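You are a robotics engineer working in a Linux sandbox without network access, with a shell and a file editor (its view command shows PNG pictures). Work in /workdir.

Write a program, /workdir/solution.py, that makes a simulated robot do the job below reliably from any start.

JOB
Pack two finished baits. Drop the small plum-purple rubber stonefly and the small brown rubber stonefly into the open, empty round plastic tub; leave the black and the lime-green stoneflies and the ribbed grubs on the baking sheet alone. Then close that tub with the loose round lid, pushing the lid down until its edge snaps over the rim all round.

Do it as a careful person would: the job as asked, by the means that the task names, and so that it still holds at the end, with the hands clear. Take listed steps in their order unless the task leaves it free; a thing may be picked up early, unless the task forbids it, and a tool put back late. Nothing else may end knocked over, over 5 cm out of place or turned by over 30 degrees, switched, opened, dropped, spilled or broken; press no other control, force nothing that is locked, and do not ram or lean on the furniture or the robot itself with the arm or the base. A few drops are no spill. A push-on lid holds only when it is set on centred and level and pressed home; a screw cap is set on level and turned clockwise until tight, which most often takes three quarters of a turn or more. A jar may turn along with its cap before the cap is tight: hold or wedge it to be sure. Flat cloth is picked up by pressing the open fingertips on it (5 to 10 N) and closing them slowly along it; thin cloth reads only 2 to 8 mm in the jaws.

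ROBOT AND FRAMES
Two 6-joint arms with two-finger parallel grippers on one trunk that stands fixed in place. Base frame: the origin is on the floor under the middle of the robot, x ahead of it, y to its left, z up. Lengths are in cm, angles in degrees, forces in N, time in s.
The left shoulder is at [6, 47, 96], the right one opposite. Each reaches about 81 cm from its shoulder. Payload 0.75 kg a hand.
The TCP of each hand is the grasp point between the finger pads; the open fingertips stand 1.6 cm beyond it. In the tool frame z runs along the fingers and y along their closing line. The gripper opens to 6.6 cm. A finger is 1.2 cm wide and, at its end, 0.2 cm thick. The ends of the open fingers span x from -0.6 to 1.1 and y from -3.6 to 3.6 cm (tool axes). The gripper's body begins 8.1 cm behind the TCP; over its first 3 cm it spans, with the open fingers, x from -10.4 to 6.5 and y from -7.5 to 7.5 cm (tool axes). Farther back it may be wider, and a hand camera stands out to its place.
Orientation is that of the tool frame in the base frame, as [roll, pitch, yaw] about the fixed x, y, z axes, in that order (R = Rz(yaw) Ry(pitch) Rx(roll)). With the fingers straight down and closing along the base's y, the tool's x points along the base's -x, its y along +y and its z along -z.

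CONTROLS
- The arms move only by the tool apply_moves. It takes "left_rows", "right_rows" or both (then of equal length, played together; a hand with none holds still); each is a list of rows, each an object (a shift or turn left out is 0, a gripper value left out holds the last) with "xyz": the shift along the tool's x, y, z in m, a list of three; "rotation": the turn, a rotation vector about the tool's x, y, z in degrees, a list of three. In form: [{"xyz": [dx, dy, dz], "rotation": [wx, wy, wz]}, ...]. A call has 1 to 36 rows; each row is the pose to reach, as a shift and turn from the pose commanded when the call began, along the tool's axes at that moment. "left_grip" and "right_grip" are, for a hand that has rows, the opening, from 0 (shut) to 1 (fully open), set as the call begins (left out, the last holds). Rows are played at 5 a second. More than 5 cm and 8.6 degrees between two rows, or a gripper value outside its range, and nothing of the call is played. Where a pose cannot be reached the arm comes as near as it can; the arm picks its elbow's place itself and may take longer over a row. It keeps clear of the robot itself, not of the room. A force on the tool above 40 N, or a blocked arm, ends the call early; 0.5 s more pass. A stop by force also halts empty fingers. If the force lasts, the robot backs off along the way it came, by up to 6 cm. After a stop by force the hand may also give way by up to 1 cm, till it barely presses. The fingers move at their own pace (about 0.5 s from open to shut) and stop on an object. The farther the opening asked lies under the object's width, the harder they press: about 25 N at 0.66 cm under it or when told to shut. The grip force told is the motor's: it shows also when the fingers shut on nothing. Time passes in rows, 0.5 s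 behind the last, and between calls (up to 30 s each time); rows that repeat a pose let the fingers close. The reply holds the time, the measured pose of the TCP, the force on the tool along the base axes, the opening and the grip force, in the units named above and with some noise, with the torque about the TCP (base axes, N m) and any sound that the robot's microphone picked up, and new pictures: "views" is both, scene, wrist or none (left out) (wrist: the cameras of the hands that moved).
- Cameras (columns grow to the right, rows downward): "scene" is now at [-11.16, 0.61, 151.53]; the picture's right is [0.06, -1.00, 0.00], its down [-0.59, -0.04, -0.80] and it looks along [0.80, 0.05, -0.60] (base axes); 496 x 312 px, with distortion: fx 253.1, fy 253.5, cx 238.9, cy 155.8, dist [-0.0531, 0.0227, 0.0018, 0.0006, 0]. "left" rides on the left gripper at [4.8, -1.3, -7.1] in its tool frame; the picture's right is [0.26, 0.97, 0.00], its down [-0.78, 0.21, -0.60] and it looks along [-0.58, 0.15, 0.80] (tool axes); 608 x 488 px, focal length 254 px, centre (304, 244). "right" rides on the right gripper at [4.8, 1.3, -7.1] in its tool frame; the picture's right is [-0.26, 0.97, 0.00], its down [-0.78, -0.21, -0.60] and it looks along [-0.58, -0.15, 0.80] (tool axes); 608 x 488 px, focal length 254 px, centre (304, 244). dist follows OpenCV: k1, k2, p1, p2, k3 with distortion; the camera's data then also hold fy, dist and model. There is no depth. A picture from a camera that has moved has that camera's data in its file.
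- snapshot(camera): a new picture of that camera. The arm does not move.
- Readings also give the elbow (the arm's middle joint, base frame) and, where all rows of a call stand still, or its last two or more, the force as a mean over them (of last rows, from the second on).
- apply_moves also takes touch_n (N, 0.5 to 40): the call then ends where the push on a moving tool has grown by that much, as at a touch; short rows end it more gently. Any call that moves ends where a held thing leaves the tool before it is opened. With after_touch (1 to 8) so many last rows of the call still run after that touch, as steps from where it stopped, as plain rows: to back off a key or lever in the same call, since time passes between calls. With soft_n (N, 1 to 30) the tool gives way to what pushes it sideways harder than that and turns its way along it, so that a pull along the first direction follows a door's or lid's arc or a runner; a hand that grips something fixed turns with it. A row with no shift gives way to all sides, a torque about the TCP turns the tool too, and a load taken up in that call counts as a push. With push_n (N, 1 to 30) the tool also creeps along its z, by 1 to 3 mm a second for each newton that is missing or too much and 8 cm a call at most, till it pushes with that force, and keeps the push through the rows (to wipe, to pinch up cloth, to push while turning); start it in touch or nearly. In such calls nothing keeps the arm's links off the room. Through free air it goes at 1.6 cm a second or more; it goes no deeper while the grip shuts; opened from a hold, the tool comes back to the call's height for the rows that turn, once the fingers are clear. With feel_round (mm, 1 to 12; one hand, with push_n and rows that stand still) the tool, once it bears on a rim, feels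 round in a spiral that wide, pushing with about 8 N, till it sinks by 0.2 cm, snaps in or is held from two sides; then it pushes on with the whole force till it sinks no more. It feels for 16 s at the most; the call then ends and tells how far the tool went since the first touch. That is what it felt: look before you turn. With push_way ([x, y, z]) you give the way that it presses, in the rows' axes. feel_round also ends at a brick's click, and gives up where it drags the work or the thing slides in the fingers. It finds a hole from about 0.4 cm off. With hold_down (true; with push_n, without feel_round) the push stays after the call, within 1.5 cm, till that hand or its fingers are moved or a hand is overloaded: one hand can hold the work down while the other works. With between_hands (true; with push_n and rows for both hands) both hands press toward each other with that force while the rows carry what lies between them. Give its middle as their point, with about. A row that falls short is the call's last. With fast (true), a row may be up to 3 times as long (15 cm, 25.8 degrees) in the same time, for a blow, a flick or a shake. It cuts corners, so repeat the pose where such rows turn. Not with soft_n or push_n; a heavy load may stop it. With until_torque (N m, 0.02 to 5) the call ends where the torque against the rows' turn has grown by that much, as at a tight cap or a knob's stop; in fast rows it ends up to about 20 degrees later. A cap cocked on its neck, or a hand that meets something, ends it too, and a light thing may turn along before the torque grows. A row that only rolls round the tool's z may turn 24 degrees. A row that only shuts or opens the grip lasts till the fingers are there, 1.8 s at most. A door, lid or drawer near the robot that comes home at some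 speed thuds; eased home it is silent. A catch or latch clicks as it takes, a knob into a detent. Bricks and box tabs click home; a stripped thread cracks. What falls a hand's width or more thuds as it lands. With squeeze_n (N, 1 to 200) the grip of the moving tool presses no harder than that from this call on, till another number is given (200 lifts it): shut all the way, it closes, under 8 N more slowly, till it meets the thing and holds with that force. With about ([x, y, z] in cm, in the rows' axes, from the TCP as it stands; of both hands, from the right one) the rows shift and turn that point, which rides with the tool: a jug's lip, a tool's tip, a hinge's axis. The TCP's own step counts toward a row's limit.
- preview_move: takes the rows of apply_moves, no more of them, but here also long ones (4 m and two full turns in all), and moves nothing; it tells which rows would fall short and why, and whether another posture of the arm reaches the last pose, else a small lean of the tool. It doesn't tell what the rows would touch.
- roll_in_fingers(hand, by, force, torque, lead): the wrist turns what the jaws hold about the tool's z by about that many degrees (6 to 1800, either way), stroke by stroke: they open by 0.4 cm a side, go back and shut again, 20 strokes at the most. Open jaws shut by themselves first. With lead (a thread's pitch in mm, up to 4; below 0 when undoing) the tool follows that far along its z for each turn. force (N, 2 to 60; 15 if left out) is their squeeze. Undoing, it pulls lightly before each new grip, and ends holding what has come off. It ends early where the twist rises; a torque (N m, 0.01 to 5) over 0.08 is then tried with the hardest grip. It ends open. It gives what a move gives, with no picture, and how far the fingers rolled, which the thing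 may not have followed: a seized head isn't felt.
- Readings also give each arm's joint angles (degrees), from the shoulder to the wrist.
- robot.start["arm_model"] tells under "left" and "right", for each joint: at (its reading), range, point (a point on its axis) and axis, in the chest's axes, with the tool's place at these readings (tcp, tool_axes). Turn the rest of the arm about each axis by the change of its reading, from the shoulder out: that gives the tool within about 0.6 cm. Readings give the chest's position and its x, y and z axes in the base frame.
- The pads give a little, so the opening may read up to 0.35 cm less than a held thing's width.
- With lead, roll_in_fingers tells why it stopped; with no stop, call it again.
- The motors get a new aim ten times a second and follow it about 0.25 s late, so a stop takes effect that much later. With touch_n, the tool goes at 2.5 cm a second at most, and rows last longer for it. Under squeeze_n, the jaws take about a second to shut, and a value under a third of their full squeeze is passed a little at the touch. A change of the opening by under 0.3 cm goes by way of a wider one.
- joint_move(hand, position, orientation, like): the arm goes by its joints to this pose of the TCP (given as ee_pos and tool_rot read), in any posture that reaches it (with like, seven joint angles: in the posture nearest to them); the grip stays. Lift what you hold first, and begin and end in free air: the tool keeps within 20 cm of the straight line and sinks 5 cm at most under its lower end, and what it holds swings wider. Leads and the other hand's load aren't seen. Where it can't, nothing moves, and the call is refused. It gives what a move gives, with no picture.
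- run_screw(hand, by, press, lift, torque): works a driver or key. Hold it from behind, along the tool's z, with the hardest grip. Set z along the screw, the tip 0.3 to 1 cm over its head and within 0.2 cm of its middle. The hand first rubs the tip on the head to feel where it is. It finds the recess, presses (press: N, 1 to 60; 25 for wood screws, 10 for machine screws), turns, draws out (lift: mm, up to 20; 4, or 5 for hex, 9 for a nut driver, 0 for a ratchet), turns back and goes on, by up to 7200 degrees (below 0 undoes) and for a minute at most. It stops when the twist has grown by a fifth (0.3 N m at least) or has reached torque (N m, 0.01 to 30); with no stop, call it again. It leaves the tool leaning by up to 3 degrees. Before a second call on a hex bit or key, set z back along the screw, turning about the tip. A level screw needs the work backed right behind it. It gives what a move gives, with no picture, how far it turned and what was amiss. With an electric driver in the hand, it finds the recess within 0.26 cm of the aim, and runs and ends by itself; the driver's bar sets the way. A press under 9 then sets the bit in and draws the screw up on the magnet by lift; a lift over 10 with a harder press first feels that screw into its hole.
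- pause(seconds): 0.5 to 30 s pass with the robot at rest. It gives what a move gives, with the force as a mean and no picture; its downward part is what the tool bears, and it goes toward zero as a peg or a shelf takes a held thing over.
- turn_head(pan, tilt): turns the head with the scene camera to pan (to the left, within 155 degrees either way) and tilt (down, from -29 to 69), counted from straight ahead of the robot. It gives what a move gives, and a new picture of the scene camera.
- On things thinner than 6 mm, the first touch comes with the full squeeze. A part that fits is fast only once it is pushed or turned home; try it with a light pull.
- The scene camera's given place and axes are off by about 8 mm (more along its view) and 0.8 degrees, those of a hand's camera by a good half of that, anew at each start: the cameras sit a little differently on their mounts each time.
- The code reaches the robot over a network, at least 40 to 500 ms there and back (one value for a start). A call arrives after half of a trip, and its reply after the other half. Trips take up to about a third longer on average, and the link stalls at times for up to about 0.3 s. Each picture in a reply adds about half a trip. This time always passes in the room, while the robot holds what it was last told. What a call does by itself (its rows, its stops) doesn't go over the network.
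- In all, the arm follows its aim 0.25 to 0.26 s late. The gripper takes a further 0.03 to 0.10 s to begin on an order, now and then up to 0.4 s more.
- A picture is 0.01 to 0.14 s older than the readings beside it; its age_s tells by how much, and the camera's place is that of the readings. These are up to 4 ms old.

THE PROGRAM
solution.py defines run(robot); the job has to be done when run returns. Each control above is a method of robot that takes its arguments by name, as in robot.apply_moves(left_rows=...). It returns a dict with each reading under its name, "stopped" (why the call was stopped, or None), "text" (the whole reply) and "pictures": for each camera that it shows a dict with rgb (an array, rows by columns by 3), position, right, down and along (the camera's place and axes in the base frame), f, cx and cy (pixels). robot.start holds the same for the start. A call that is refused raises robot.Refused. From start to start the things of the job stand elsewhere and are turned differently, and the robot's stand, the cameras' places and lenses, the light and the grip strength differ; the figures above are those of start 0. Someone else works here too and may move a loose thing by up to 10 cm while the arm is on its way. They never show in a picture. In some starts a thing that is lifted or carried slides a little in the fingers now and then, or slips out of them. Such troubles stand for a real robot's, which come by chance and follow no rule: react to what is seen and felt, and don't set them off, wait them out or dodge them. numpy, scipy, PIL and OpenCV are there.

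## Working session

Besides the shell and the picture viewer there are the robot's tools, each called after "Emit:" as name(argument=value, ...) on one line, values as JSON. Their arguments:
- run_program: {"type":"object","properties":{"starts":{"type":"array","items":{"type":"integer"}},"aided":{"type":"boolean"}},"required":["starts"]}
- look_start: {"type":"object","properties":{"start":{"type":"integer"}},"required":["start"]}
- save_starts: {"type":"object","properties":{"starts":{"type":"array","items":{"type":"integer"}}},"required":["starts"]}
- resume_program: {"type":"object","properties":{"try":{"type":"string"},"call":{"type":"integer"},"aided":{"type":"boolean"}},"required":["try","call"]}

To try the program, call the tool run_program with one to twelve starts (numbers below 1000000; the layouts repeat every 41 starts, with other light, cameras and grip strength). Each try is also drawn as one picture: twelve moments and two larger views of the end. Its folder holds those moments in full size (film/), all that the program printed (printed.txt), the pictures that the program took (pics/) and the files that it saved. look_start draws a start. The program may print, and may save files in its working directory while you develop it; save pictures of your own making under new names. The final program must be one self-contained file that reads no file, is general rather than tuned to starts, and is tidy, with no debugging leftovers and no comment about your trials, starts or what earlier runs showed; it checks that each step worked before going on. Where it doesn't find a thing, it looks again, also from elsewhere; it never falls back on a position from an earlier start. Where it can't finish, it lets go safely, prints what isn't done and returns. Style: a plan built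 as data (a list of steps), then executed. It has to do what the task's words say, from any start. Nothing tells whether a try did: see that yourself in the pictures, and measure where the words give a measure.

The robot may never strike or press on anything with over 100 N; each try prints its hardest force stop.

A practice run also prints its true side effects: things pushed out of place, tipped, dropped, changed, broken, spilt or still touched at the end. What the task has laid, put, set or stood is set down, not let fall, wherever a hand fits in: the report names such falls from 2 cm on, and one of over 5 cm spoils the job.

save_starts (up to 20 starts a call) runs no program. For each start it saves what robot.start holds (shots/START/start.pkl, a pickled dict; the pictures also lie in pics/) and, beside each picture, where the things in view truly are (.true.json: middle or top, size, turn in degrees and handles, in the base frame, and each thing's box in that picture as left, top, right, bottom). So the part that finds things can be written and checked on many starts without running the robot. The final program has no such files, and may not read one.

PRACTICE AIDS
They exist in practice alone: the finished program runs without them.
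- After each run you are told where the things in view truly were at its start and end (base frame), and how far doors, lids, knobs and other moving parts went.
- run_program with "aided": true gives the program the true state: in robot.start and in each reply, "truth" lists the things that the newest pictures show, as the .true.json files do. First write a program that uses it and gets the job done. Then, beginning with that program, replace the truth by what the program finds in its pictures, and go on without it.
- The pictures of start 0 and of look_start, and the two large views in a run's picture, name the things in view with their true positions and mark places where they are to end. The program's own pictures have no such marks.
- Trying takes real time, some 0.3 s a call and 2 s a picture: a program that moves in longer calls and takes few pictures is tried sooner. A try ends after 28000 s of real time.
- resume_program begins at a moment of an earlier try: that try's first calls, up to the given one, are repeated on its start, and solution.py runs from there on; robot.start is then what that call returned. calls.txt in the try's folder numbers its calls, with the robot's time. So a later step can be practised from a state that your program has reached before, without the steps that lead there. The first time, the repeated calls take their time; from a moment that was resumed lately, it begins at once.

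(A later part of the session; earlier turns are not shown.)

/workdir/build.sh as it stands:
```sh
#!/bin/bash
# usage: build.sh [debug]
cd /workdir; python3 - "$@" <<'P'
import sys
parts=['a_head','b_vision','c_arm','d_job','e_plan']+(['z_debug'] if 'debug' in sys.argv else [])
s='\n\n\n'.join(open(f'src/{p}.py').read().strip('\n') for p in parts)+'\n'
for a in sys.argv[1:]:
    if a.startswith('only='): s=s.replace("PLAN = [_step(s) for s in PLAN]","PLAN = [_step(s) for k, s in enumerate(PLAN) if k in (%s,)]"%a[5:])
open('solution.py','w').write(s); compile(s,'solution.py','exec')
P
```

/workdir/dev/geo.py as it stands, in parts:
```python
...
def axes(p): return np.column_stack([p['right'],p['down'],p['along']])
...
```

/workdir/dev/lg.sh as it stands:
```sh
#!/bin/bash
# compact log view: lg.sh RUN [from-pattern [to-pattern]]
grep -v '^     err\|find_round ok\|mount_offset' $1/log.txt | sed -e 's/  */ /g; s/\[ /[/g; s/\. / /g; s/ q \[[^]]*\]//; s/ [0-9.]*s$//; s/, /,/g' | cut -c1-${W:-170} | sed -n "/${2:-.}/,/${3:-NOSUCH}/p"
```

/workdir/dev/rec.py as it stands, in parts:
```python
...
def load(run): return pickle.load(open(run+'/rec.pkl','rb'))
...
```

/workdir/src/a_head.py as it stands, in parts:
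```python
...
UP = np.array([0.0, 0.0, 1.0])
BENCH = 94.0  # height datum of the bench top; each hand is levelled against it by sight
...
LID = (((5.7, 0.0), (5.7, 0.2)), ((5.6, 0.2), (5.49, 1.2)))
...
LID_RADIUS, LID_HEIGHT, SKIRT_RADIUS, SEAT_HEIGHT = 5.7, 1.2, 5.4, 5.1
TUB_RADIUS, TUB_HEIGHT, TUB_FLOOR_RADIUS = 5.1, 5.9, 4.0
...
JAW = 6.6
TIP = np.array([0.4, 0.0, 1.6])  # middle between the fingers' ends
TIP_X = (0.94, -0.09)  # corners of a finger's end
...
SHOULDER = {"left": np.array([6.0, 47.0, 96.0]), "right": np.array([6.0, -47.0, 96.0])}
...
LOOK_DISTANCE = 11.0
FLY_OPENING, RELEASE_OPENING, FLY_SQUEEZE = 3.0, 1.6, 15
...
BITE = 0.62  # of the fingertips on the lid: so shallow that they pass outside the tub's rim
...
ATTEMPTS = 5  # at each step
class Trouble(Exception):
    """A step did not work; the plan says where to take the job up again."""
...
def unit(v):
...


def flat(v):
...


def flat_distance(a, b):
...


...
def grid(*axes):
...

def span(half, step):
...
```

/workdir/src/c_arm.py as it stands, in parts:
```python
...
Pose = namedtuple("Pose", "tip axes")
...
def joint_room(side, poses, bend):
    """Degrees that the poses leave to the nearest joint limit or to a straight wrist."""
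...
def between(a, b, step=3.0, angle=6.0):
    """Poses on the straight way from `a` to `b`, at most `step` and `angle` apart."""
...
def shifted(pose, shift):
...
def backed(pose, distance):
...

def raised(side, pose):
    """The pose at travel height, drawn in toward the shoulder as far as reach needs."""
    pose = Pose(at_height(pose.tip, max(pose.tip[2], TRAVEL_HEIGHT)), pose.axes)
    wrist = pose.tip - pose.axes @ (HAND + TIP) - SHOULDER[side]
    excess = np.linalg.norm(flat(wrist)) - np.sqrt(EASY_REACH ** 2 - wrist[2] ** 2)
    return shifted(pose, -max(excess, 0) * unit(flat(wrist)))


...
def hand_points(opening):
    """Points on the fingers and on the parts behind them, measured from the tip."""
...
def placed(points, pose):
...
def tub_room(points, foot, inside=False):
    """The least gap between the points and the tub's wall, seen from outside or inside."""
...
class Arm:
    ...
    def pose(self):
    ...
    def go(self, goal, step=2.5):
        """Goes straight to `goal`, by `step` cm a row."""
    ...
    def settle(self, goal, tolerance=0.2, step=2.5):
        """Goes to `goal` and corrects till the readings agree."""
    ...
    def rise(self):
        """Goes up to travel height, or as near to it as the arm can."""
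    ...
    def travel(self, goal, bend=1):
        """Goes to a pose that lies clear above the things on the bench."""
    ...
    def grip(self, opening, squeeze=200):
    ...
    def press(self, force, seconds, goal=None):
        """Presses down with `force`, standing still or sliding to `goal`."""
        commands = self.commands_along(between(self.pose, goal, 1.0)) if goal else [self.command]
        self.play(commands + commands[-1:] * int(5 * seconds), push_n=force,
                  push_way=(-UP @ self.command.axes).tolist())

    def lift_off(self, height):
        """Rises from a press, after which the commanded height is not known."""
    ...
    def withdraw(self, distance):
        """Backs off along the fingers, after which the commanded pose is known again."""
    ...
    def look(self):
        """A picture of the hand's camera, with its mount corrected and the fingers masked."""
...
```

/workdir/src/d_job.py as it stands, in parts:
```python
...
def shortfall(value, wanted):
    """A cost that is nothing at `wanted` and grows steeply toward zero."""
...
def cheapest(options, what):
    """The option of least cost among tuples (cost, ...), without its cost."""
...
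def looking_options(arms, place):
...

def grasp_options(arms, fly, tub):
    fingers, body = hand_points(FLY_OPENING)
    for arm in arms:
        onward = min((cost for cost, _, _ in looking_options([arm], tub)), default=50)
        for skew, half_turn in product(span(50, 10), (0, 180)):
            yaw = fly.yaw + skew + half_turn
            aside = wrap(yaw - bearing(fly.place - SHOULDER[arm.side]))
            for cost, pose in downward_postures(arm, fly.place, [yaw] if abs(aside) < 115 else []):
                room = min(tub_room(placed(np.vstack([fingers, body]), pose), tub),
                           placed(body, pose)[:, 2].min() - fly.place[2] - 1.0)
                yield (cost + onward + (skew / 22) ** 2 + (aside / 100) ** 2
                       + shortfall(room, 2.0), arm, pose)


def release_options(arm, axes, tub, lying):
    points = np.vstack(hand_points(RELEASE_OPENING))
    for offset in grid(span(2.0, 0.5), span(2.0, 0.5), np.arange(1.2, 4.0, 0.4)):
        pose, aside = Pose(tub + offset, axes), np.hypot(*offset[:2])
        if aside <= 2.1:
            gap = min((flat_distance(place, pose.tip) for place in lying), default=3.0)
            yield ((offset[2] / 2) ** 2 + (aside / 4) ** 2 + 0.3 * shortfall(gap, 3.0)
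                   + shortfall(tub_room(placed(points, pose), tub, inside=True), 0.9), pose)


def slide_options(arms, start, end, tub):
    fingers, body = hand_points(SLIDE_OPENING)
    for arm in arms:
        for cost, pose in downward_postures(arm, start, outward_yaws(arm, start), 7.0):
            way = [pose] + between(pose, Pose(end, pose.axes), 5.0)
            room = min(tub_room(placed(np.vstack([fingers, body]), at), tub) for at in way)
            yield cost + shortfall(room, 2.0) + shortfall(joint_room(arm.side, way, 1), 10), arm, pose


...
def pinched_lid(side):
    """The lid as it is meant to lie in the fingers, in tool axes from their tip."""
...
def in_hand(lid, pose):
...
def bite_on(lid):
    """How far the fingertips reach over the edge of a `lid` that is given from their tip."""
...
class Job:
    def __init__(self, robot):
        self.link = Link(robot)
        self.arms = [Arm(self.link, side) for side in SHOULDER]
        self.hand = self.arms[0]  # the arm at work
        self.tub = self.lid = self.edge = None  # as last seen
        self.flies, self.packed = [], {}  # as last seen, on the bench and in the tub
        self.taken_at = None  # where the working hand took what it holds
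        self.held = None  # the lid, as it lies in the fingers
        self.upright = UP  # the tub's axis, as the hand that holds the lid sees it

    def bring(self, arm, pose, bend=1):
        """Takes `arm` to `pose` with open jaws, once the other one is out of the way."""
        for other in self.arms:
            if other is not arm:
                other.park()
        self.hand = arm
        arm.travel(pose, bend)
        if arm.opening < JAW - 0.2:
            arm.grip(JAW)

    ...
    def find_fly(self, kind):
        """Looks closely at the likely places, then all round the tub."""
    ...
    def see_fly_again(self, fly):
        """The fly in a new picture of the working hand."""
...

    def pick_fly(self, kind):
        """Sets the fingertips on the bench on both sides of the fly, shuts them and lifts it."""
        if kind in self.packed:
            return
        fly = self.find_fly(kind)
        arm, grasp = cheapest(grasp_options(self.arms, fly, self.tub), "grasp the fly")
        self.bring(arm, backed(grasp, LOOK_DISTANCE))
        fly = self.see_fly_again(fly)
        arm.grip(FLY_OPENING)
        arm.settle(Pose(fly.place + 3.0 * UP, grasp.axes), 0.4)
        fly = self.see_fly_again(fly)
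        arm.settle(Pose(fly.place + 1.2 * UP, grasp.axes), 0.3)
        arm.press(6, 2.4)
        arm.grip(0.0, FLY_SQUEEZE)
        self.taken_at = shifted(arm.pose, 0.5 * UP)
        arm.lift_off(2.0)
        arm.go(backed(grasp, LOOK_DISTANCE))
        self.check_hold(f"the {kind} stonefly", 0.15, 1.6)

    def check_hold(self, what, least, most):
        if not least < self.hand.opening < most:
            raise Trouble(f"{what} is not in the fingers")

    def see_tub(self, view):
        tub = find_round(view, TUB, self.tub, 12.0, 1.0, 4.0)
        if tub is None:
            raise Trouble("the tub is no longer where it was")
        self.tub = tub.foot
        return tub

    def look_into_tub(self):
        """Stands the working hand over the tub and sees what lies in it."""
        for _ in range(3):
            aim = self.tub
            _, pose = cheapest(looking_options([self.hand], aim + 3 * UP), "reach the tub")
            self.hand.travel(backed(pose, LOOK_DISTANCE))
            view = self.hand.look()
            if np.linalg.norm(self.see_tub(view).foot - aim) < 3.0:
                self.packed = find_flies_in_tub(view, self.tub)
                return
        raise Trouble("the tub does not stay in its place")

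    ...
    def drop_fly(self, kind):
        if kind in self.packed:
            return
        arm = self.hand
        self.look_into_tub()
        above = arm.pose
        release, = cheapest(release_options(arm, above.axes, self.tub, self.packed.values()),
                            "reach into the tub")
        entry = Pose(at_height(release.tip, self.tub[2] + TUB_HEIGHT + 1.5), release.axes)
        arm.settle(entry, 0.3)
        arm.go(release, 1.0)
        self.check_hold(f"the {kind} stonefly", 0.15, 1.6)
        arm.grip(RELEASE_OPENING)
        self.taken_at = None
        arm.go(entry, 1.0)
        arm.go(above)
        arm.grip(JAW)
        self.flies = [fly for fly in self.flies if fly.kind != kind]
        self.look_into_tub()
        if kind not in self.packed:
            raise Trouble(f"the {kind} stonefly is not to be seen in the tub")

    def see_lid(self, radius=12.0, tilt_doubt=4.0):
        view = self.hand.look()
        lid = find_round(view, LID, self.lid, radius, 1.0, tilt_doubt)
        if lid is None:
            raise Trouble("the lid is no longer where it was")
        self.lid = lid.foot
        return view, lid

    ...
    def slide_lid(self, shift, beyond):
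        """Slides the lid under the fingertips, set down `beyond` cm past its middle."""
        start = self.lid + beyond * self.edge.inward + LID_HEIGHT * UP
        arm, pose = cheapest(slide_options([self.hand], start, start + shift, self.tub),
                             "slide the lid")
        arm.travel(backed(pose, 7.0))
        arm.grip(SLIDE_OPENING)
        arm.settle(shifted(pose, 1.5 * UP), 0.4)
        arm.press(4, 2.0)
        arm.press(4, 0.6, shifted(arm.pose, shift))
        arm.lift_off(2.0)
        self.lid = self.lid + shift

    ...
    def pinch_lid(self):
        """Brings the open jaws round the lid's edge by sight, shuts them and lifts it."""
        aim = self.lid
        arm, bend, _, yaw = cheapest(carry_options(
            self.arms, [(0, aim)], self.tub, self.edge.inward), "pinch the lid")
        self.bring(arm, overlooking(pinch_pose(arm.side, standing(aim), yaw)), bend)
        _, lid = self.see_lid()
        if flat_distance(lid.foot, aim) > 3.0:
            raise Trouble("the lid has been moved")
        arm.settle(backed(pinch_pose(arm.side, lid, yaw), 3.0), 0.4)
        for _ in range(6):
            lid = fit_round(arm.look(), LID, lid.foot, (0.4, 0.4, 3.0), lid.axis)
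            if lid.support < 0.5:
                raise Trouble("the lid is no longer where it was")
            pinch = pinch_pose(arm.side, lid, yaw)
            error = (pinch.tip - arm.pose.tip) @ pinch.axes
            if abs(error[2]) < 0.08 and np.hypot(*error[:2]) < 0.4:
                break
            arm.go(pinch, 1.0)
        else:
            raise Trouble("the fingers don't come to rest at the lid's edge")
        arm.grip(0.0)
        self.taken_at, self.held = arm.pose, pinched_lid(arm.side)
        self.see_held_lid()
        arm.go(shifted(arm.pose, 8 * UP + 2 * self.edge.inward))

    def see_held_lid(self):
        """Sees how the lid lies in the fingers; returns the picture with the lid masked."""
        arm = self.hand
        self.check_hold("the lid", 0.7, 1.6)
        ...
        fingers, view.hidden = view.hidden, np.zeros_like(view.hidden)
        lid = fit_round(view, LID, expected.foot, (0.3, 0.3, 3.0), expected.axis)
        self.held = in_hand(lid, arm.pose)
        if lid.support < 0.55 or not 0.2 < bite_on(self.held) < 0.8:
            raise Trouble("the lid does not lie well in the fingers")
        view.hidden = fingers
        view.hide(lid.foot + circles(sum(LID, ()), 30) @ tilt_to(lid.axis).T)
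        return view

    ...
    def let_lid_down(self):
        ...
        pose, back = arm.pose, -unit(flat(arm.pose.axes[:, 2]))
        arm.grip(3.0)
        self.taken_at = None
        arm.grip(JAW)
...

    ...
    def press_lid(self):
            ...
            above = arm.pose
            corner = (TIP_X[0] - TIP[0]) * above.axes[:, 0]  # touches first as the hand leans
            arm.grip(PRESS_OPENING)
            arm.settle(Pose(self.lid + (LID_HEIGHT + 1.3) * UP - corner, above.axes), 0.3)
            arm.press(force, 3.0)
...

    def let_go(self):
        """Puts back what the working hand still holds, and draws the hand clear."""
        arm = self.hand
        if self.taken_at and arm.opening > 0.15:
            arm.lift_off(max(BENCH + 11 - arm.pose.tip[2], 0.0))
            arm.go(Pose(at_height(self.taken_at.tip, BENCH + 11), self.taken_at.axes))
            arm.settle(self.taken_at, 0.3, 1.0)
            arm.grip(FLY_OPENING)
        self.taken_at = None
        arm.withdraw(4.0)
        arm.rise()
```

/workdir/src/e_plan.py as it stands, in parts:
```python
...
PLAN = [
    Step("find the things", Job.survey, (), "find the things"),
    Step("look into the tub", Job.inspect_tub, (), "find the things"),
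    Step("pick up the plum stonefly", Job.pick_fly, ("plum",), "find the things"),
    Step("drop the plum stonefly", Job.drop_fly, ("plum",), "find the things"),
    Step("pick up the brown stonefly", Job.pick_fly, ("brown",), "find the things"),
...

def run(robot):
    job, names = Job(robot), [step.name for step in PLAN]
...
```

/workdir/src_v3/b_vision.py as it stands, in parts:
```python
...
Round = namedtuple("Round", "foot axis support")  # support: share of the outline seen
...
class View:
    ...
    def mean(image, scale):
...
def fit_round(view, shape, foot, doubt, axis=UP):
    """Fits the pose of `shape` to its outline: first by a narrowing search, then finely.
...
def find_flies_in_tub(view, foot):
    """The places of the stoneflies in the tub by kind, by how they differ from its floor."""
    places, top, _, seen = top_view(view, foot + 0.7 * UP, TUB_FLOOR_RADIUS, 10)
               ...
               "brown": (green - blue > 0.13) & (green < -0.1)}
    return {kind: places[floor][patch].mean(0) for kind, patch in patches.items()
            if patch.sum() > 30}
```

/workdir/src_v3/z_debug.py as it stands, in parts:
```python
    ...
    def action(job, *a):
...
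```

```bash
cd /workdir && cat > dev/ed.py <<'P'
def sub(path, old, new):
    s=open(path).read(); assert s.count(old)==1,(path,old,s.count(old)); open(path,'w').write(s.replace(old,new))
def cut(path, start, end, new):
    s=open(path).read(); assert s.count(start)==1,(start,s.count(start)); i=s.index(start); j=s.index(end,i+1) if end else len(s)
    open(path,'w').write(s[:i]+new+s[j:])
A,B,C,D,E=['/workdir/src/%s.py'%n for n in('a_head','b_vision','c_arm','d_job','e_plan')]
P
python3 - <<'P'
exec(open('dev/ed.py').read())
sub(C,"def raised(side, pose):",'''def touching(place, axes):
    """The pose in which the lowest part of the fingers' ends is at `place`."""
    return Pose(place + 0.75 * axes[2, 0] * axes[:, 0], axes)


def raised(side, pose):''')
sub(D,"looking_options([arm], tub)), default=50)","looking_options([arm], tub + 5 * UP)), default=50)")
cut(D,"    def pick_fly(self, kind):","    def check_hold",'''    def pick_fly(self, kind):
        """Sets the fingertips on the bench on both sides of the fly, shuts them and lifts it."""
        if kind in self.packed:
            return
        fly = self.find_fly(kind)
        arm, grasp = cheapest(grasp_options(self.arms, fly, self.tub), "grasp the fly")
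        above = backed(grasp, LOOK_DISTANCE)
        self.bring(arm, above)
        fly = self.see_fly_again(fly)
        arm.grip(FLY_OPENING)
        for tries_left in (2, 1, 0):
            arm.settle(shifted(touching(fly.place, grasp.axes), 3.0 * UP), 0.4)
            fly = self.see_fly_again(fly)
            grasp = touching(fly.place, grasp.axes)
            arm.settle(shifted(grasp, 1.2 * UP), 0.3)
            arm.press(6, 2.4)
            miss = arm.pose.tip - grasp.tip
            if np.linalg.norm(miss) < 0.4 or not tries_left:
                break
            fly = fly._replace(place=fly.place + miss[2] * UP)  # the bench's height, as felt
            arm.lift_off(2.0)
        arm.grip(0.0, FLY_SQUEEZE)
        self.way_back = above, shifted(arm.pose, 0.5 * UP)
        arm.lift_off(2.0)
        arm.go(above)
        self.check_hold(f"the {kind} stonefly", 0.15, 1.6)

''')
sub(D,"        self.taken_at = None  # where the working hand took what it holds","        self.way_back = None  # the two poses by which the working hand took what it holds")
sub(D,"        arm.grip(RELEASE_OPENING)\n        self.taken_at = None","        arm.grip(RELEASE_OPENING)\n        self.way_back = None")
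sub(D,'''        self.taken_at, self.held = arm.pose, pinched_lid(arm.side)
        self.see_held_lid()
        arm.go(shifted(arm.pose, 8 * UP + 2 * self.edge.inward))''','''        above = shifted(arm.pose, 8 * UP + 2 * self.edge.inward)
        self.way_back, self.held = (above, arm.pose), pinched_lid(arm.side)
        self.see_held_lid()
        arm.go(above)''')
sub(D,"        arm.grip(3.0)\n        self.taken_at = None","        arm.grip(3.0)\n        self.way_back = None")
sub(D,'''            corner = (TIP_X[0] - TIP[0]) * above.axes[:, 0]  # touches first as the hand leans
''','')
sub(D,"Pose(self.lid + (LID_HEIGHT + 1.3) * UP - corner, above.axes), 0.3)","touching(self.lid + (LID_HEIGHT + 1.3) * UP, above.axes), 0.3)")
cut(D,"    def let_go(self):",None,'''    def let_go(self):
        """Puts back what the working hand still holds, and draws the hand clear."""
        arm, way_back, self.way_back = self.hand, self.way_back, None
        if way_back and arm.opening > 0.15:
            above, place = way_back
            arm.lift_off(max(BENCH + 9 - arm.pose.tip[2], 0.0))
            arm.travel(above, arm.bend)
            arm.settle(place, 0.3, 1.0)
            arm.grip(FLY_OPENING)
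        arm.withdraw(4.0)
        arm.rise()
''')
cut(E,"def run(robot):",None,'''def worked(name, action, *arguments):
    try:
        action(*arguments)
    except Trouble as trouble:
        print(f"{name}: {trouble}")
        return False
    return True


def run(robot):
    job, names = Job(robot), [step.name for step in PLAN]
    failures, index = Counter(), 0
    while index < len(PLAN) and failures[names[index]] < ATTEMPTS:
        step = PLAN[index]
        if worked(step.name, step.action, job, *step.arguments):
            index += 1
            continue
        worked("let go", job.let_go)
        failures[step.name] += 1
        if failures[step.name] < ATTEMPTS:
            index = names.index(step.again)
    for arm in job.arms:
        worked("clear the hand", arm.park)
    print("not done: " + ", ".join(names[index:]) if index < len(PLAN) else "done")
''')
P
./build.sh debug
```

```text
(no output)
```

Emit:
run_program(starts=[0,7,1,4,5,6], aided=true)

```text
start 0: the program ran to its end; ended at 559 s after 308 calls; force stops 0; side effects: none; picture: runs/029_start0/film.png
truly, at the start (base frame, cm): plum stonefly middle [54.7, 14.6, 94.3], turned 140.0 degrees; bait tub middle [46.1, 1.4, 97.0], turned 109.0 degrees; brown stonefly middle [36.6, 15.2, 94.3], turned 14.0 degrees
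truly, at the end (base frame, cm): plum stonefly middle [47.6, 2.3, 94.7], turned 122.0 degrees; bait tub middle [45.7, 3.5, 97.0], turned 95.0 degrees; brown stonefly middle [45.9, 4.7, 95.0], turned -48.0 degrees
truly, parts that move: hook drawer slides from 0 (shut) to 300 (open) mm: 0 at the start, 0 to 0 on the way, 0 at the end; tool drawer slides from 0 (shut) to 300 (open) mm: 0 at the start, 0 to 0 on the way, 0 at the end
slide the lid over the edge: the lid does not follow the fingers
slide the lid over the edge: the lid does not follow the fingers
slide the lid over the edge: the lid does not follow the fingers
slide the lid over the edge: the lid does not follow the fingers
slide the lid over the edge: the lid does not follow the fingers
not done: slide the lid over the edge, pinch the lid, hook the lid on the tub, let the lid down, press the lid home

start 7: the program ran to its end; ended at 351 s after 154 calls; force stops 0; side effects: none; picture: runs/029_start7/film.png
truly, at the start (base frame, cm): plum stonefly middle [44.5, 4.1, 94.3], turned -81.0 degrees; bait tub middle [45.3, -7.5, 97.0], turned -44.0 degrees; brown stonefly middle [49.1, 8.0, 94.3], turned 47.0 degrees; tub lid middle [52.0, -25.0, 94.6], turned -90.0 degrees; hook drawer middle [53.6, -9.6, 83.5], slid to 0.0 (shut 0.0, open 30.0)
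truly, at the end (base frame, cm): plum stonefly middle [43.9, 3.9, 94.3], turned -70.0 degrees; bait tub middle [45.3, -7.5, 97.0], turned -44.0 degrees; brown stonefly middle [49.1, 8.0, 94.3], turned 47.0 degrees; tub lid middle [52.0, -25.0, 94.6], turned -90.0 degrees; tool drawer middle [53.6, -52.4, 83.5], slid to 0.0 (shut 0.0, open 30.0)
truly, parts that move: hook drawer slides from 0 (shut) to 300 (open) mm: 0 at the start, 0 to 0 on the way, 0 at the end; tool drawer slides from 0 (shut) to 300 (open) mm: 0 at the start, 0 to 0 on the way, 0 at the end
drop the plum stonefly: the left arm can't reach there
drop the plum stonefly: the left arm can't reach there
drop the plum stonefly: the left arm can't reach there
drop the plum stonefly: the left arm can't reach there
drop the plum stonefly: the left arm can't reach there
not done: drop the plum stonefly, pick up the brown stonefly, drop the brown stonefly, slide the lid over the edge, pinch the lid, hook the lid on the tub, let the lid down, press the lid home

start 1: the program ran to its end; ended at 231 s after 122 calls; force stops 0; side effects: none; picture: runs/029_start1/film.png
truly, at the start (base frame, cm): plum stonefly middle [48.0, 14.9, 94.3], turned 144.0 degrees; bait tub middle [32.2, 14.1, 97.0], turned 81.0 degrees; brown stonefly middle [45.3, 20.6, 94.3], turned -118.0 degrees; jug cap middle [61.9, 17.0, 101.2], turned -90.0 degrees; tub lid middle [42.0, -5.0, 94.6], turned -90.0 degrees; tool drawer middle [43.6, -32.4, 83.5], slid to 0.0 (shut 0.0, open 30.0); tub lid middle [62.9, 14.7, 99.9], turned -90.0 degrees; hook drawer middle [43.6, 10.4, 83.5], slid to 0.0 (shut 0.0, open 30.0); plastisol puck middle [62.9, 14.7, 96.7], turned -90.0 degrees; bait tub middle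 [62.9, 14.7, 97.4], turned -90.0 degrees; chartreuse bottle cap middle [56.0, -82.0, 108.0], turned -90.0 degrees
truly, at the end (base frame, cm): bait tub middle [31.5, 13.5, 97.0], turned 74.0 degrees; tub lid middle [31.5, 13.5, 99.6], turned -79.0 degrees; tool drawer middle [43.6, -32.4, 83.5], slid to 0.0 (shut 0.0, open 30.0); chartreuse bottle cap middle [56.0, -82.0, 108.0], turned -90.0 degrees
truly, parts that move: tool drawer slides from 0 (shut) to 300 (open) mm: 0 at the start, 0 to 0 on the way, 0 at the end; hook drawer slides from 0 (shut) to 300 (open) mm: 0 at the start, 0 to 0 on the way, 0 at the end
done

start 4: the program ran to its end; ended at 266 s after 135 calls; force stops 0; side effects: none; picture: runs/029_start4/film.png
truly, at the start (base frame, cm): bait tub middle [33.8, 14.1, 97.0], turned 176.0 degrees; brown stonefly middle [30.9, 28.4, 94.3], turned -129.0 degrees; tool drawer middle [43.6, -32.4, 83.5], slid to 0.0 (shut 0.0, open 30.0); jug cap middle [61.9, 17.0, 101.2], turned -90.0 degrees; tub lid middle [62.9, 14.7, 99.9], turned -90.0 degrees; hook drawer middle [43.6, 10.4, 83.5], slid to 0.0 (shut 0.0, open 30.0); plastisol puck middle [62.9, 14.7, 96.7], turned -90.0 degrees; bait tub middle [62.9, 14.7, 97.4], turned -90.0 degrees; chartreuse bottle cap middle [56.0, -82.0, 108.0], turned -90.0 degrees; tub lid middle [42.0, -5.0, 94.6], turned -90.0 degrees
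truly, at the end (base frame, cm): bait tub middle [33.2, 13.9, 97.0], turned 177.0 degrees; tub lid middle [33.4, 13.7, 99.6], turned -97.0 degrees; tool drawer middle [43.6, -32.4, 83.5], slid to 0.0 (shut 0.0, open 30.0); chartreuse bottle cap middle [56.0, -82.0, 108.0], turned -90.0 degrees
truly, parts that move: tool drawer slides from 0 (shut) to 300 (open) mm: 0 at the start, 0 to 0 on the way, 0 at the end; hook drawer slides from 0 (shut) to 300 (open) mm: 0 at the start, 0 to 0 on the way, 0 at the end
done

start 5: the program ran to its end; ended at 284 s after 138 calls; force stops 0; side effects: none; picture: runs/029_start5/film.png
truly, at the start (base frame, cm): plum stonefly middle [41.5, 26.0, 94.3], turned 174.0 degrees; bait tub middle [37.1, 4.8, 97.0], turned -169.0 degrees; brown stonefly middle [46.3, 28.4, 94.3], turned -71.0 degrees; tool drawer middle [43.6, -37.4, 83.5], slid to 0.0 (shut 0.0, open 30.0); jug cap middle [61.9, 12.0, 101.2], turned -90.0 degrees; tub lid middle [62.9, 9.7, 99.9], turned -90.0 degrees; hook drawer middle [43.6, 5.4, 83.5], slid to 0.0 (shut 0.0, open 30.0); tub lid middle [42.0, -10.0, 94.6], turned -90.0 degrees; plastisol puck middle [62.9, 9.7, 96.7], turned -90.0 degrees; bait tub middle [62.9, 9.7, 97.4], turned -90.0 degrees
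truly, at the end (base frame, cm): bait tub middle [36.7, 5.4, 97.0], turned -169.0 degrees; tool drawer middle [43.6, -37.4, 83.5], slid to 0.0 (shut 0.0, open 30.0)
truly, parts that move: tool drawer slides from 0 (shut) to 300 (open) mm: 0 at the start, 0 to 0 on the way, 0 at the end; hook drawer slides from 0 (shut) to 300 (open) mm: 0 at the start, 0 to 0 on the way, 0 at the end
pick up the plum stonefly: the plum stonefly is no longer where it was
done

start 6: the program ran to its end; ended at 362 s after 179 calls; force stops 0; side effects: none; picture: runs/029_start6/film.png
truly, at the start (base frame, cm): plum stonefly middle [44.4, 24.1, 94.3], turned -50.0 degrees; bait tub middle [43.7, 8.8, 97.0], turned -90.0 degrees; brown stonefly middle [34.0, 28.6, 94.3], turned 35.0 degrees; jug cap middle [61.9, 17.0, 101.2], turned -90.0 degrees; tool drawer middle [43.6, -32.4, 83.5], slid to 0.0 (shut 0.0, open 30.0); tub lid middle [62.9, 14.7, 99.9], turned -90.0 degrees; plastisol puck middle [62.9, 14.7, 96.7], turned -90.0 degrees; bait tub middle [62.9, 14.7, 97.4], turned -90.0 degrees; hook drawer middle [43.6, 10.4, 83.5], slid to 0.0 (shut 0.0, open 30.0); tub lid middle [42.0, -5.0, 94.6], turned -90.0 degrees; chartreuse bottle cap middle [56.0, -82.0, 108.0], turned -90.0 degrees
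truly, at the end (base frame, cm): bait tub middle [43.1, 9.3, 97.0], turned -89.0 degrees; tool drawer middle [43.6, -32.4, 83.5], slid to 0.0 (shut 0.0, open 30.0); tub lid middle [43.1, 9.3, 99.6], turned -83.0 degrees; chartreuse bottle cap middle [56.0, -82.0, 108.0], turned -90.0 degrees
truly, parts that move: tool drawer slides from 0 (shut) to 300 (open) mm: 0 at the start, 0 to 0 on the way, 0 at the end; hook drawer slides from 0 (shut) to 300 (open) mm: 0 at the start, 0 to 0 on the way, 0 at the end
pick up the plum stonefly: the plum stonefly is no longer where it was
hook the lid on the tub: the lid does not lie well in the fingers
done
```

```bash
cd /workdir; W=140 dev/lg.sh runs/029_start0 'slide the lid' | grep -v 'jm' | sed 's/pl\[[^l]*//; s/snapshot.*lid\[/lid[/' | head -24; echo; W=140 dev/lg.sh runs/029_start7 'drop the plum' | head -8; echo;  W=140 dev/lg.sh runs/029_start6 'pinch the lid' 'TROUBLE' | sed 's/snapshot.*tub\[/tub[/; s/ br\[[^l]*/ /' | tail -32
```

```text
== slide the lid over the edge
#58 t102 l r21 tip [30.01 46.95 116.05] op 6.61
#59 t106 r r22 tip [60.77 -14.74 101.9 ] op 6.63
#60 lid[68.6,-9.2,94.6] t0
 fit_round [68.54 -9.16 93.29] axis [0 2.1] sup 0.98
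#61 t110 r r5 tip [62.9 -13.08 99.42] op 6.63
#62 t111 r r2 {'right_grip': 0.393939393939394} tip [62.93 -13.01 99.48] op 2.62
#63 t113 r r6 tip [67.16 -10.6 96.04] op 2.62
#64 t116 r r11 {'push_n': 4} tip [67.42 -10.44 95.22] op 2.62 [17.1,10.5,11.1]
#65 t119 r r13 {'push_n': 4} tip [61.8 -15.77 94.04] op 2.54 [17.8,13.0,6.0]
#66 t120 r r3 tip [61.5 -16.14 94.05] op 2.59
#67 t121 r r2 tip [61.53 -16.4 95.07] op 2.6
#68 t122 r r1 tip [61.54 -16.44 95.94] op 2.6
#70 t124 r r7 tip [57.1 -19.15 103.06] op 2.6
#71 t126 r r2 {'right_grip': 1.0} tip [57.2 -19.12 103.08] op 6.61
#72 lid[68.6,-9.2,94.6] t0
 fit_round [68.53 -9.67 93.3 ] axis [0.1 2 ] sup 0.80
#73 t129 r r6 tip [60.58 -15.09 101.71] op 6.61
#74 lid[68.6,-9.2,94.6] t0
 fit_round [68.53 -9.32 93.32] axis [0.1 2.1] sup 1.00
#75 t132 r r5 tip [62.89 -13.25 99.41] op 6.61
#76 t134 r r2 {'right_grip': 0.393939393939394} tip [62.91 -13.19 99.34] op 2.59
#77 t135 r r6 tip [67.14 -10.7 96.02] op 2.59
#78 t138 r r11 {'push_n': 4} tip [67.41 -10.5 95.25] op 2.59 [-5.2,-2.6,4.2]

== drop the plum stonefly
#23 t53 l r8 tip [41.56 -1.81 106.22] op 0.63
#24 snapshot left pl[41.3,-1.0,105.9] y-53 tub[45.3,-7.5,97.0] t0 br[49.1,8.0,94.3] y47 lid[52.0,-25.0,94.6] t0
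 fit_round [45.14 -7.85 94.44] axis [-0.8 0.6] sup 0.69
 find_flies_in_tub {'plum': '[47 -5.5 95.1]','brown': '[46.9 -6.5 95.1]'}
!! TROUBLE the left arm can't reach there
#25 t56 l jm tip [41.53 -1.78 105.8 ] op 0.63
#26 t58 l r8 tip [43.54 5.94 104.41] op 0.63

#156 t318 l r5 tip [38.65 10.17 102.69] op 1.1
#157 tub[43.5,8.8,97.0] t0 lid[43.4,8.9,101.4] t15
 fit_round [43.22 9.11 100.8 ] axis [11.4 -10.5] sup 0.71
 fit_round [43.64 9.57 93.98] axis [-1.7 -5.6] sup 0.37
== let the lid down
#158 t320 l r2 {'left_grip': 0.4545454545454546} tip [38.56 10.2 102.65] op 2.99
#159 t322 l r2 {'left_grip': 1.0} tip [38.55 10.23 102.64] op 6.59
#160 t324 l r7 tip [38.48 10.15 101.74] op 6.59
#161 tub[43.5,8.8,97.0] t0 lid[43.2,9.0,99.7] t0
 fit_round [43.33 9.12 99.09] axis [-2.5 -5.5] sup 0.95
#162 t327 l r8 tip [36.26 11.14 101.7 ] op 6.59
#163 t330 l r7 tip [33 12.08 110.98] op 6.59
#164 tub[43.5,8.8,97.0] t0 lid[43.2,9.0,99.7] t0
 fit_round [43.71 9.93 99.06] axis [-2.5 -5.6] sup 0.77
 fit_round [43.85 10.29 94.1 ] axis [-1.8 -5.7] sup 0.21
== press the lid home
#165 t332 l r1 tip [33 12.03 111.16] op 6.59
#166 t336 l jm tip [39.01 14.37 111.39] op 6.59
#167 t338 l r5 tip [42.59 11.22 109.9 ] op 6.59
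#168 tub[43.5,8.8,97.0] t0 lid[43.2,9.0,99.7] t0
 fit_round [43.1 8.98 98.92] axis [-0.2 -0.4] sup 0.93
#169 t340 l r2 {'left_grip': 0.060606060606060615} tip [42.67 11.09 109.46] op 0.36
#170 t343 l r8 tip [43.09 9.08 100.95] op 0.36
#171 t344 l r4 tip [43.12 8.92 101.09] op 0.36
#172 t346 l r4 tip [43.21 8.82 101.88] op 0.36
#173 t348 l r4 tip [43.11 8.82 101.78] op 0.36
#174 t352 l r16 {'push_n': 13} tip [43.15 8.85 100.3 ] op 0.36 [13.3,-14.3,21.7] heard: snap
#175 t353 l r3 tip [42.86 9.24 100.62] op 0.36
#176 t354 l r2 tip [42.87 9.23 102.3 ] op 0.36
#177 t355 l jm tip [42.95 9.18 102.07] op 0.36
#178 t358 l r7 tip [42.52 11.14 110 ] op 0.36
#179 t362 l r19 tip [29.89 47.17 115.97] op 0.36
```

```bash
cd /workdir && W=140 dev/lg.sh runs/029_start6 'pinch the lid' | sed 's/snapshot.*tub\[/tub[/; s/ br\[[^l]*/ /' | sed -n '1,62p' | grep -v ' jm '; python3 dev/rec.py runs/029_start7 1 0.8 24; cp dev/a.png dev/b.png;  python3 dev/rec.py runs/029_start0 1 0.8 72; python3 -c "
import cv2,numpy as np; cv2.imwrite('dev/a.png',np.hstack([cv2.imread('dev/b.png'),cv2.imread('dev/a.png')]))"
```

```text
== pinch the lid
#103 t207 r r21 tip [29.89 -47.04 116.32] op 6.59
#104 t208 l r1 tip [29.57 47.1 116.64] op 6.55
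#106 t215 l r7 tip [21.93 -2.16 102.34] op 6.55
#107 tub[43.7,8.8,97.0] t0 lid[29.1,-5.4,94.6] t0
 fit_round [29.52 -4.68 94.02] axis [-2.9 -5.4] sup 0.67
#108 t218 l r6 tip [21.98 -1.92 95.86] op 6.55
#109 tub[43.7,8.8,97.0] t0 lid[29.1,-5.4,94.6] t0
 fit_round [29.19 -5.31 94 ] axis [-2.9 -5.4] sup 0.97
#110 t221 l r6 tip [24.34 -3.68 95.62] op 6.55
#111 tub[43.7,8.8,97.0] t0 lid[29.1,-5.4,94.6] t0
 fit_round [29.18 -5.28 94.06] axis [-2.8 -5.5] sup 0.98
#112 t224 l r2 {'left_grip': 0.0} tip [24.34 -3.85 95.69] op 1.11
#113 tub[43.7,8.8,97.0] t0 lid[29.2,-5.5,95.1] t5
 fit_round [29.21 -5.37 94.64] axis [1.9 -7.5] sup 0.81
#114 t227 l r7 tip [26.35 -3.85 103.69] op 1.11
== hook the lid on the tub
#115 t230 l r11 tip [36.39 11.27 110.64] op 1.11
#116 tub[43.7,8.8,97.0] t0 lid[41.0,9.6,109.3] t16
 fit_round [40.7 9.91 108.76] axis [13.7 -5.7] sup 0.63
!! TROUBLE the lid does not lie well in the fingers
#118 t235 l r11 tip [26.31 -3.84 103.61] op 1.11
#119 t238 l r12 tip [24.35 -3.9 95.73] op 1.11
#120 t240 l r2 {'left_grip': 0.4545454545454546} tip [24.33 -3.89 95.63] op 3.0
#121 t241 l r4 tip [20.61 -2.56 94.53] op 3.0
#123 t244 l r7 tip [20.61 -2.9 109.62] op 3.0
== find the things
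#124 t246 l r1 tip [20.6 -2.92 109.71] op 3.0
#126 t252 l r4 tip [29.85 46.99 116.07] op 3.0
#127 turn_head None pl[44.0,8.5,94.7] y-37 tub[43.7,8.8,97.0] t0 
 fit_round [42.41 8.79 94 ] axis [0 -0.] sup 0.77
 fit_round [28.18 -5.11 94 ] axis [0 -0.] sup 0.82
 find_front_edge [25.08 -5.11 94 ] 0.0
 find_flies ['brown [66.8 -12.4] y90 s0.77','brown [72.7 -12.1] y100 s0.66']
== look into the tub
#128 t262 l r19 tip [41.18 10.32 107.77] op 3.0
#129 t263 l r2 {'left_grip': 1.0} tip [41.12 10.26 107.81] op 6.61
#130 t265 l r4 tip [41.16 10.2 107.64] op 6.61
#131 tub[43.7,8.8,97.0] t0 lid[28.9,-5.4,94.6] t0
 fit_round [43.88 8.62 93.99] axis [-3.5 0.5] sup 0.70
 find_flies_in_tub {'plum': '[43.5 8.6 94.7]','brown': '[45.3 7.1 94.7]'}
== pick up the plum stonefly
== drop the plum stonefly
== pick up the brown stonefly
== drop the brown stonefly
== slide the lid over the edge
#132 t270 l r19 tip [29.92 46.89 116.02] op 6.61
#133 t275 r r21 tip [25.46 -5.14 104.93] op 6.59
#134 tub[43.7,8.8,97.0] t0 lid[28.9,-5.4,94.6] t0
 fit_round [30.37 -5.33 93.68] axis [-4.2 1.4] sup 0.91
 find_front_edge [27.57 -5.33 93.68] 0.0
== pinch the lid
#135 t282 r r21 tip [30.06 -47.01 116.2 ] op 6.59
#136 t283 l r1 tip [29.79 46.98 116.36] op 6.61
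#138 t289 l r7 tip [22.47 -0.95 102.75] op 6.61
#139 tub[43.7,8.8,97.0] t0 lid[28.9,-5.4,94.6] t0
 fit_round [29.52 -4.78 94 ] axis [-3.7 -4.9] sup 0.64
```

View /workdir/dev/a.png

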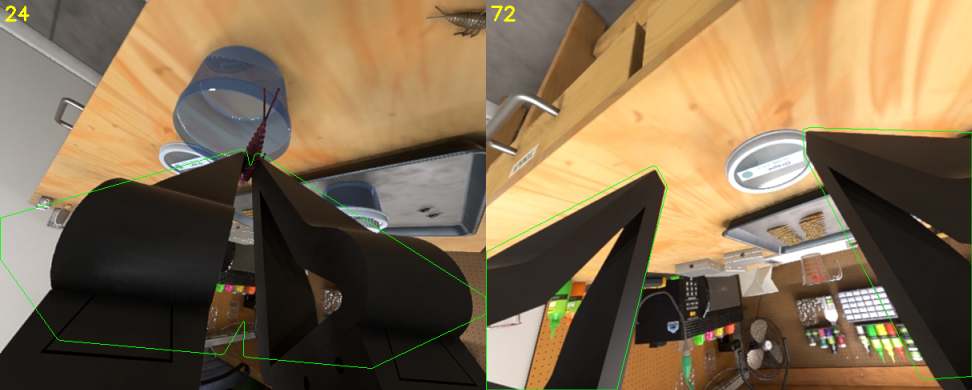

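```bash
cd /workdir && cat dev/fits.py; cat > dev/t_held.py <<'P'
exec(open('dev/rec.py').read().split("if __name__")[0])
for run in sys.argv[1:]:
    out=[]
    for r in load(run):
        if r['f']=='fit_round' and r['opening']<2 and r['opening']>0.7 and np.allclose(r['args'][0][0][0],(5.7,0)):
            h=in_hand(Round(*r['out']),Pose(*r['pose'])); s=r['side']; up=pinched_lid(s).axis
            out.append('#%d b%.2f x%.2f t(%.1f,%.1f) s%.2f'%(r['n'],bite_on(h),h.foot[0],np.degrees(h.axis[0]),np.degrees(h.axis[2]),h.support))
    print(run[5:],' | '.join(out))
P
python3 dev/t_held.py runs/028_start[23] runs/029_start[1456]; python3 dev/fits.py runs/029_start6 2 0.9 113 116
```

```text
import sys; sys.path.insert(0,'dev')
from rec import *
run,cols,scale=sys.argv[1],int(sys.argv[2]),float(sys.argv[3]); ns=list(map(int,sys.argv[4:])); ims={}
for r in load(run):
    if r['n'] in ns:
        v=view_of(r)
        if r['n'] not in ims: ims[r['n']]=label(bgr(v),r['n'])
        if r['f']=='fit_round':
            f=Round(*r['out'])
            for p in v.project(next(contours(v,r['args'][0],f.foot,f.axis)))[::2]: cv2.circle(ims[r['n']],tuple(map(int,np.round(p*8))),6,(0,0,255),-1,cv2.LINE_AA,3)
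        if r['f']=='find_front_edge' and r['out']:
            p,i=r['out']; a=v.project(p+np.cross(UP,i)*span(15,1)[:,None]).astype(np.int32); cv2.polylines(ims[r['n']],[a],False,(0,255,0),1)
crop=os.environ.get('CROP'); ims=list(ims.values())
if crop: a,b,c,d=map(int,crop.split(',')); ims=[label(i[b:d,a:c].copy(),n) for i,n in zip(ims,ns)]
montage(ims,cols,scale)
028_start2 #107 b0.50 x-0.20 t(-0.0,-0.9) s0.79 | #110 b0.51 x-0.24 t(-0.6,4.4) s0.86 | #112 b0.52 x-0.23 t(-0.7,4.5) s0.81 | #114 b0.48 x-0.24 t(-0.7,4.6) s0.83 | #116 b0.53 x-0.22 t(-0.7,4.5) s0.84 | #118 b0.52 x-0.22 t(-0.7,4.7) s0.85
028_start3 #116 b0.47 x-0.39 t(0.1,1.8) s0.79 | #119 b0.57 x-0.40 t(0.0,6.3) s0.67 | #121 b0.57 x-0.42 t(-0.3,7.0) s0.72 | #123 b0.54 x-0.40 t(-0.8,7.5) s0.74 | #125 b0.53 x-0.38 t(-0.9,7.7) s0.73 | #127 b0.54 x-0.42 t(-1.0,7.9) s0.75
029_start1 #92 b0.51 x0.08 t(0.2,-0.7) s0.78 | #95 b0.69 x0.09 t(0.2,-0.4) s0.69 | #97 b0.65 x0.09 t(0.2,-0.2) s0.75 | #99 b0.63 x0.11 t(0.3,-0.2) s0.75 | #101 b0.65 x0.10 t(0.2,-0.0) s0.76 | #103 b0.62 x0.11 t(0.2,0.1) s0.77
029_start4 #102 b0.38 x-0.01 t(-0.3,0.5) s0.84 | #105 b0.46 x0.02 t(-0.3,0.7) s0.80 | #107 b0.46 x0.00 t(-0.3,0.9) s0.85 | #110 b0.47 x0.02 t(-0.2,1.0) s0.85 | #112 b0.48 x-0.00 t(-0.2,1.0) s0.85 | #115 b0.47 x-0.01 t(-0.1,1.1) s0.84
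029_start5 #108 b0.52 x-0.38 t(0.0,-0.6) s0.88 | #111 b0.62 x-0.31 t(-0.7,0.6) s0.69 | #113 b0.58 x-0.30 t(-0.1,-0.1) s0.81 | #115 b0.62 x-0.36 t(-0.1,-0.0) s0.84 | #117 b0.60 x-0.31 t(-0.1,0.1) s0.84 | #119 b0.59 x-0.32 t(-0.0,0.1) s0.83
029_start6 #113 b0.53 x-0.23 t(0.3,0.7) s0.81 | #116 b0.85 x-0.26 t(0.4,1.2) s0.63 | #145 b0.57 x-0.31 t(0.6,-0.3) s0.79 | #148 b0.58 x-0.31 t(0.6,-0.2) s0.72 | #151 b0.57 x-0.31 t(0.6,-0.0) s0.71 | #153 b0.63 x-0.33 t(0.5,0.2) s0.72 | #155 b0.65 x-0.31 t(0.5,0.3) s0.72 | #157 b0.70 x-0.34 t(0.6,0.3) s0.71
```

View /workdir/dev/a.png

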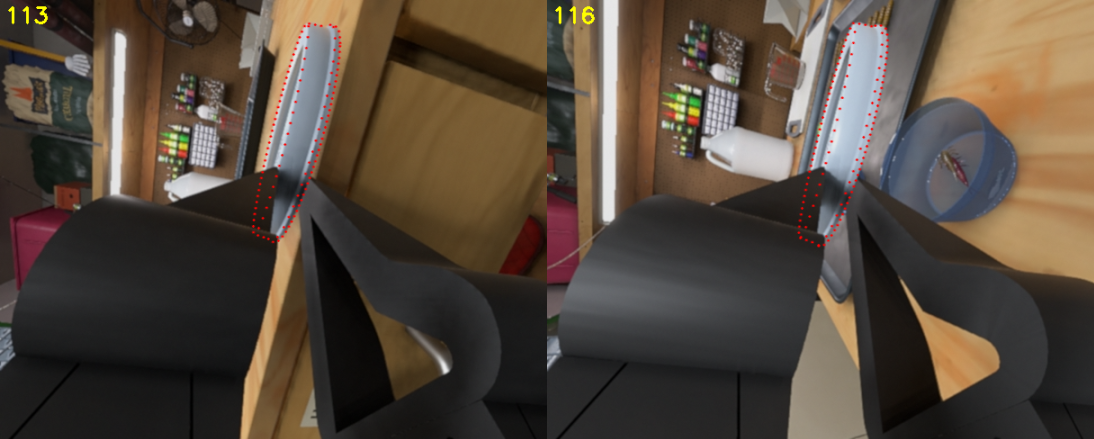

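```bash
cd /workdir && python3 - <<'P'
exec(open('dev/ed.py').read())
sub(D,"def grasp_options(arms, fly, tub):",'''def tub_options(arms, tub):
    """Postures to look into the tub, in which the hand also reaches its far half."""
    for arm in arms:
        yield from looking_options([arm], tub + 4 * UP + unit(flat(tub - SHOULDER[arm.side])))


def grasp_options(arms, fly, tub):''')
sub(D,"min((cost for cost, _, _ in looking_options([arm], tub + 5 * UP)), default=50)","min((cost for cost, _, _ in tub_options([arm], tub + UP)), default=50)")
cut(D,"def release_options(","def slide_options",'''def release_options(arm, axes, tub, lying):
    """(cost, pose over the rim, pose inside) for letting a fly go low down, clear of the wall."""
    points = np.vstack(hand_points(RELEASE_OPENING))
    for offset in grid(span(2.0, 0.5), span(2.0, 0.5), [0.0]):
        entry, aside = Pose(tub + offset + (TUB_HEIGHT + 1.5) * UP, axes), np.hypot(*offset[:2])
        if aside > 2.1 or joint_room(arm.side, [entry], arm.bend) < 1:
            continue
        gap = min((flat_distance(place, offset) for place in lying), default=3.0)
        for height in np.arange(1.2, 4.8, 0.4):
            pose = Pose(tub + offset + height * UP, axes)
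            room = tub_room(placed(points, pose), tub, inside=True)
            yield ((height / 2) ** 2 + (aside / 4) ** 2 + 0.3 * shortfall(gap, 3.0)
                   + shortfall(room, 0.9), entry, pose)


''')
cut(D,"    def look_into_tub(self):","    def see_lid(",'''    def stand_over_tub(self, arms):
        """Stands one of the `arms` over the tub, and returns its picture from there."""
        for _ in range(3):
            aim = self.tub
            arm, pose = cheapest(tub_options(arms, aim), "reach the tub")
            self.bring(arm, backed(pose, LOOK_DISTANCE - 1))
            view = arm.look()
            if np.linalg.norm(self.see_tub(view).foot - aim) < 3.0:
                return view
        raise Trouble("the tub does not stay in its place")

    def look_into_tub(self, arms=None):
        self.packed = find_flies_in_tub(self.stand_over_tub(arms or self.arms), self.tub)

    def drop_fly(self, kind):
        """Takes the fly down into the tub, lets it go and sees that it lies there."""
        if kind in self.packed:
            return
        arm = self.hand
        self.stand_over_tub([arm])
        above = arm.pose
        entry, release = cheapest(release_options(arm, above.axes, self.tub, self.packed.values()),
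                                  "reach into the tub")
        arm.settle(entry, 0.3)
        arm.go(release, 1.0)
        self.check_hold(f"the {kind} stonefly", 0.15, 1.6)
        arm.grip(RELEASE_OPENING)
        self.way_back = None
        arm.go(entry, 1.0)
        arm.go(above)
        self.flies = [fly for fly in self.flies if fly.kind != kind]
        self.look_into_tub([arm])
        if kind not in self.packed:
            raise Trouble(f"the {kind} stonefly is not to be seen in the tub")

''')
sub(D,'''        """Takes `arm` to `pose` with open jaws, once the other one is out of the way."""''','''        """Takes `arm` to `pose`, once the other one is out of the way; empty jaws open."""''')
sub(D,"        if arm.opening < JAW - 0.2:\n            arm.grip(JAW)","        if arm.opening < JAW - 0.2 and not self.way_back:\n            arm.grip(JAW)")
sub(E,"Job.inspect_tub","Job.look_into_tub")
sub(B,'''    """The places of the stoneflies in the tub by kind, by how they differ from its floor."""''','''    """The stoneflies' offsets from the tub's `foot` by kind, by how they differ from its floor."""''')
sub(B,"places[floor][patch].mean(0) for kind","places[floor][patch].mean(0) - foot for kind")
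sub(D,'''        arm.press(4, 2.0)
        arm.press(4, 0.6, shifted(arm.pose, shift))''','''        arm.press(7, 2.4)
        arm.press(7, 0.6, shifted(arm.pose, shift))''')
sub(C,"between(self.pose, goal, 1.0)) if goal else","between(self.pose, goal, 0.6)) if goal else")
sub(D,'''        lid = fit_round(view, LID, expected.foot, (0.3, 0.3, 3.0), expected.axis)
        self.held = in_hand(lid, arm.pose)
        if lid.support < 0.55 or not 0.2 < bite_on(self.held) < 0.8:
            raise Trouble("the lid does not lie well in the fingers")
''','''        lid = fit_round(view, LID, expected.foot, (0.25, 0.3, 3.0), expected.axis)
        if lid.support < 0.55:
            lid = fit_round(view, LID, expected.foot, (0.8, 0.8, 8.0), expected.axis)
        held = in_hand(lid, arm.pose)
        if lid.support < 0.5 or bite_on(held) < 0.15:
            raise Trouble("the lid does not lie well in the fingers")
        # Seen edge on, the lid's distance is vague, and it can't have crept deeper in.
        self.held = held._replace(foot=held.foot + [0, 0, max(bite_on(held) - BITE, 0)])
''')
P
./build.sh debug
```

```text
(no output)
```

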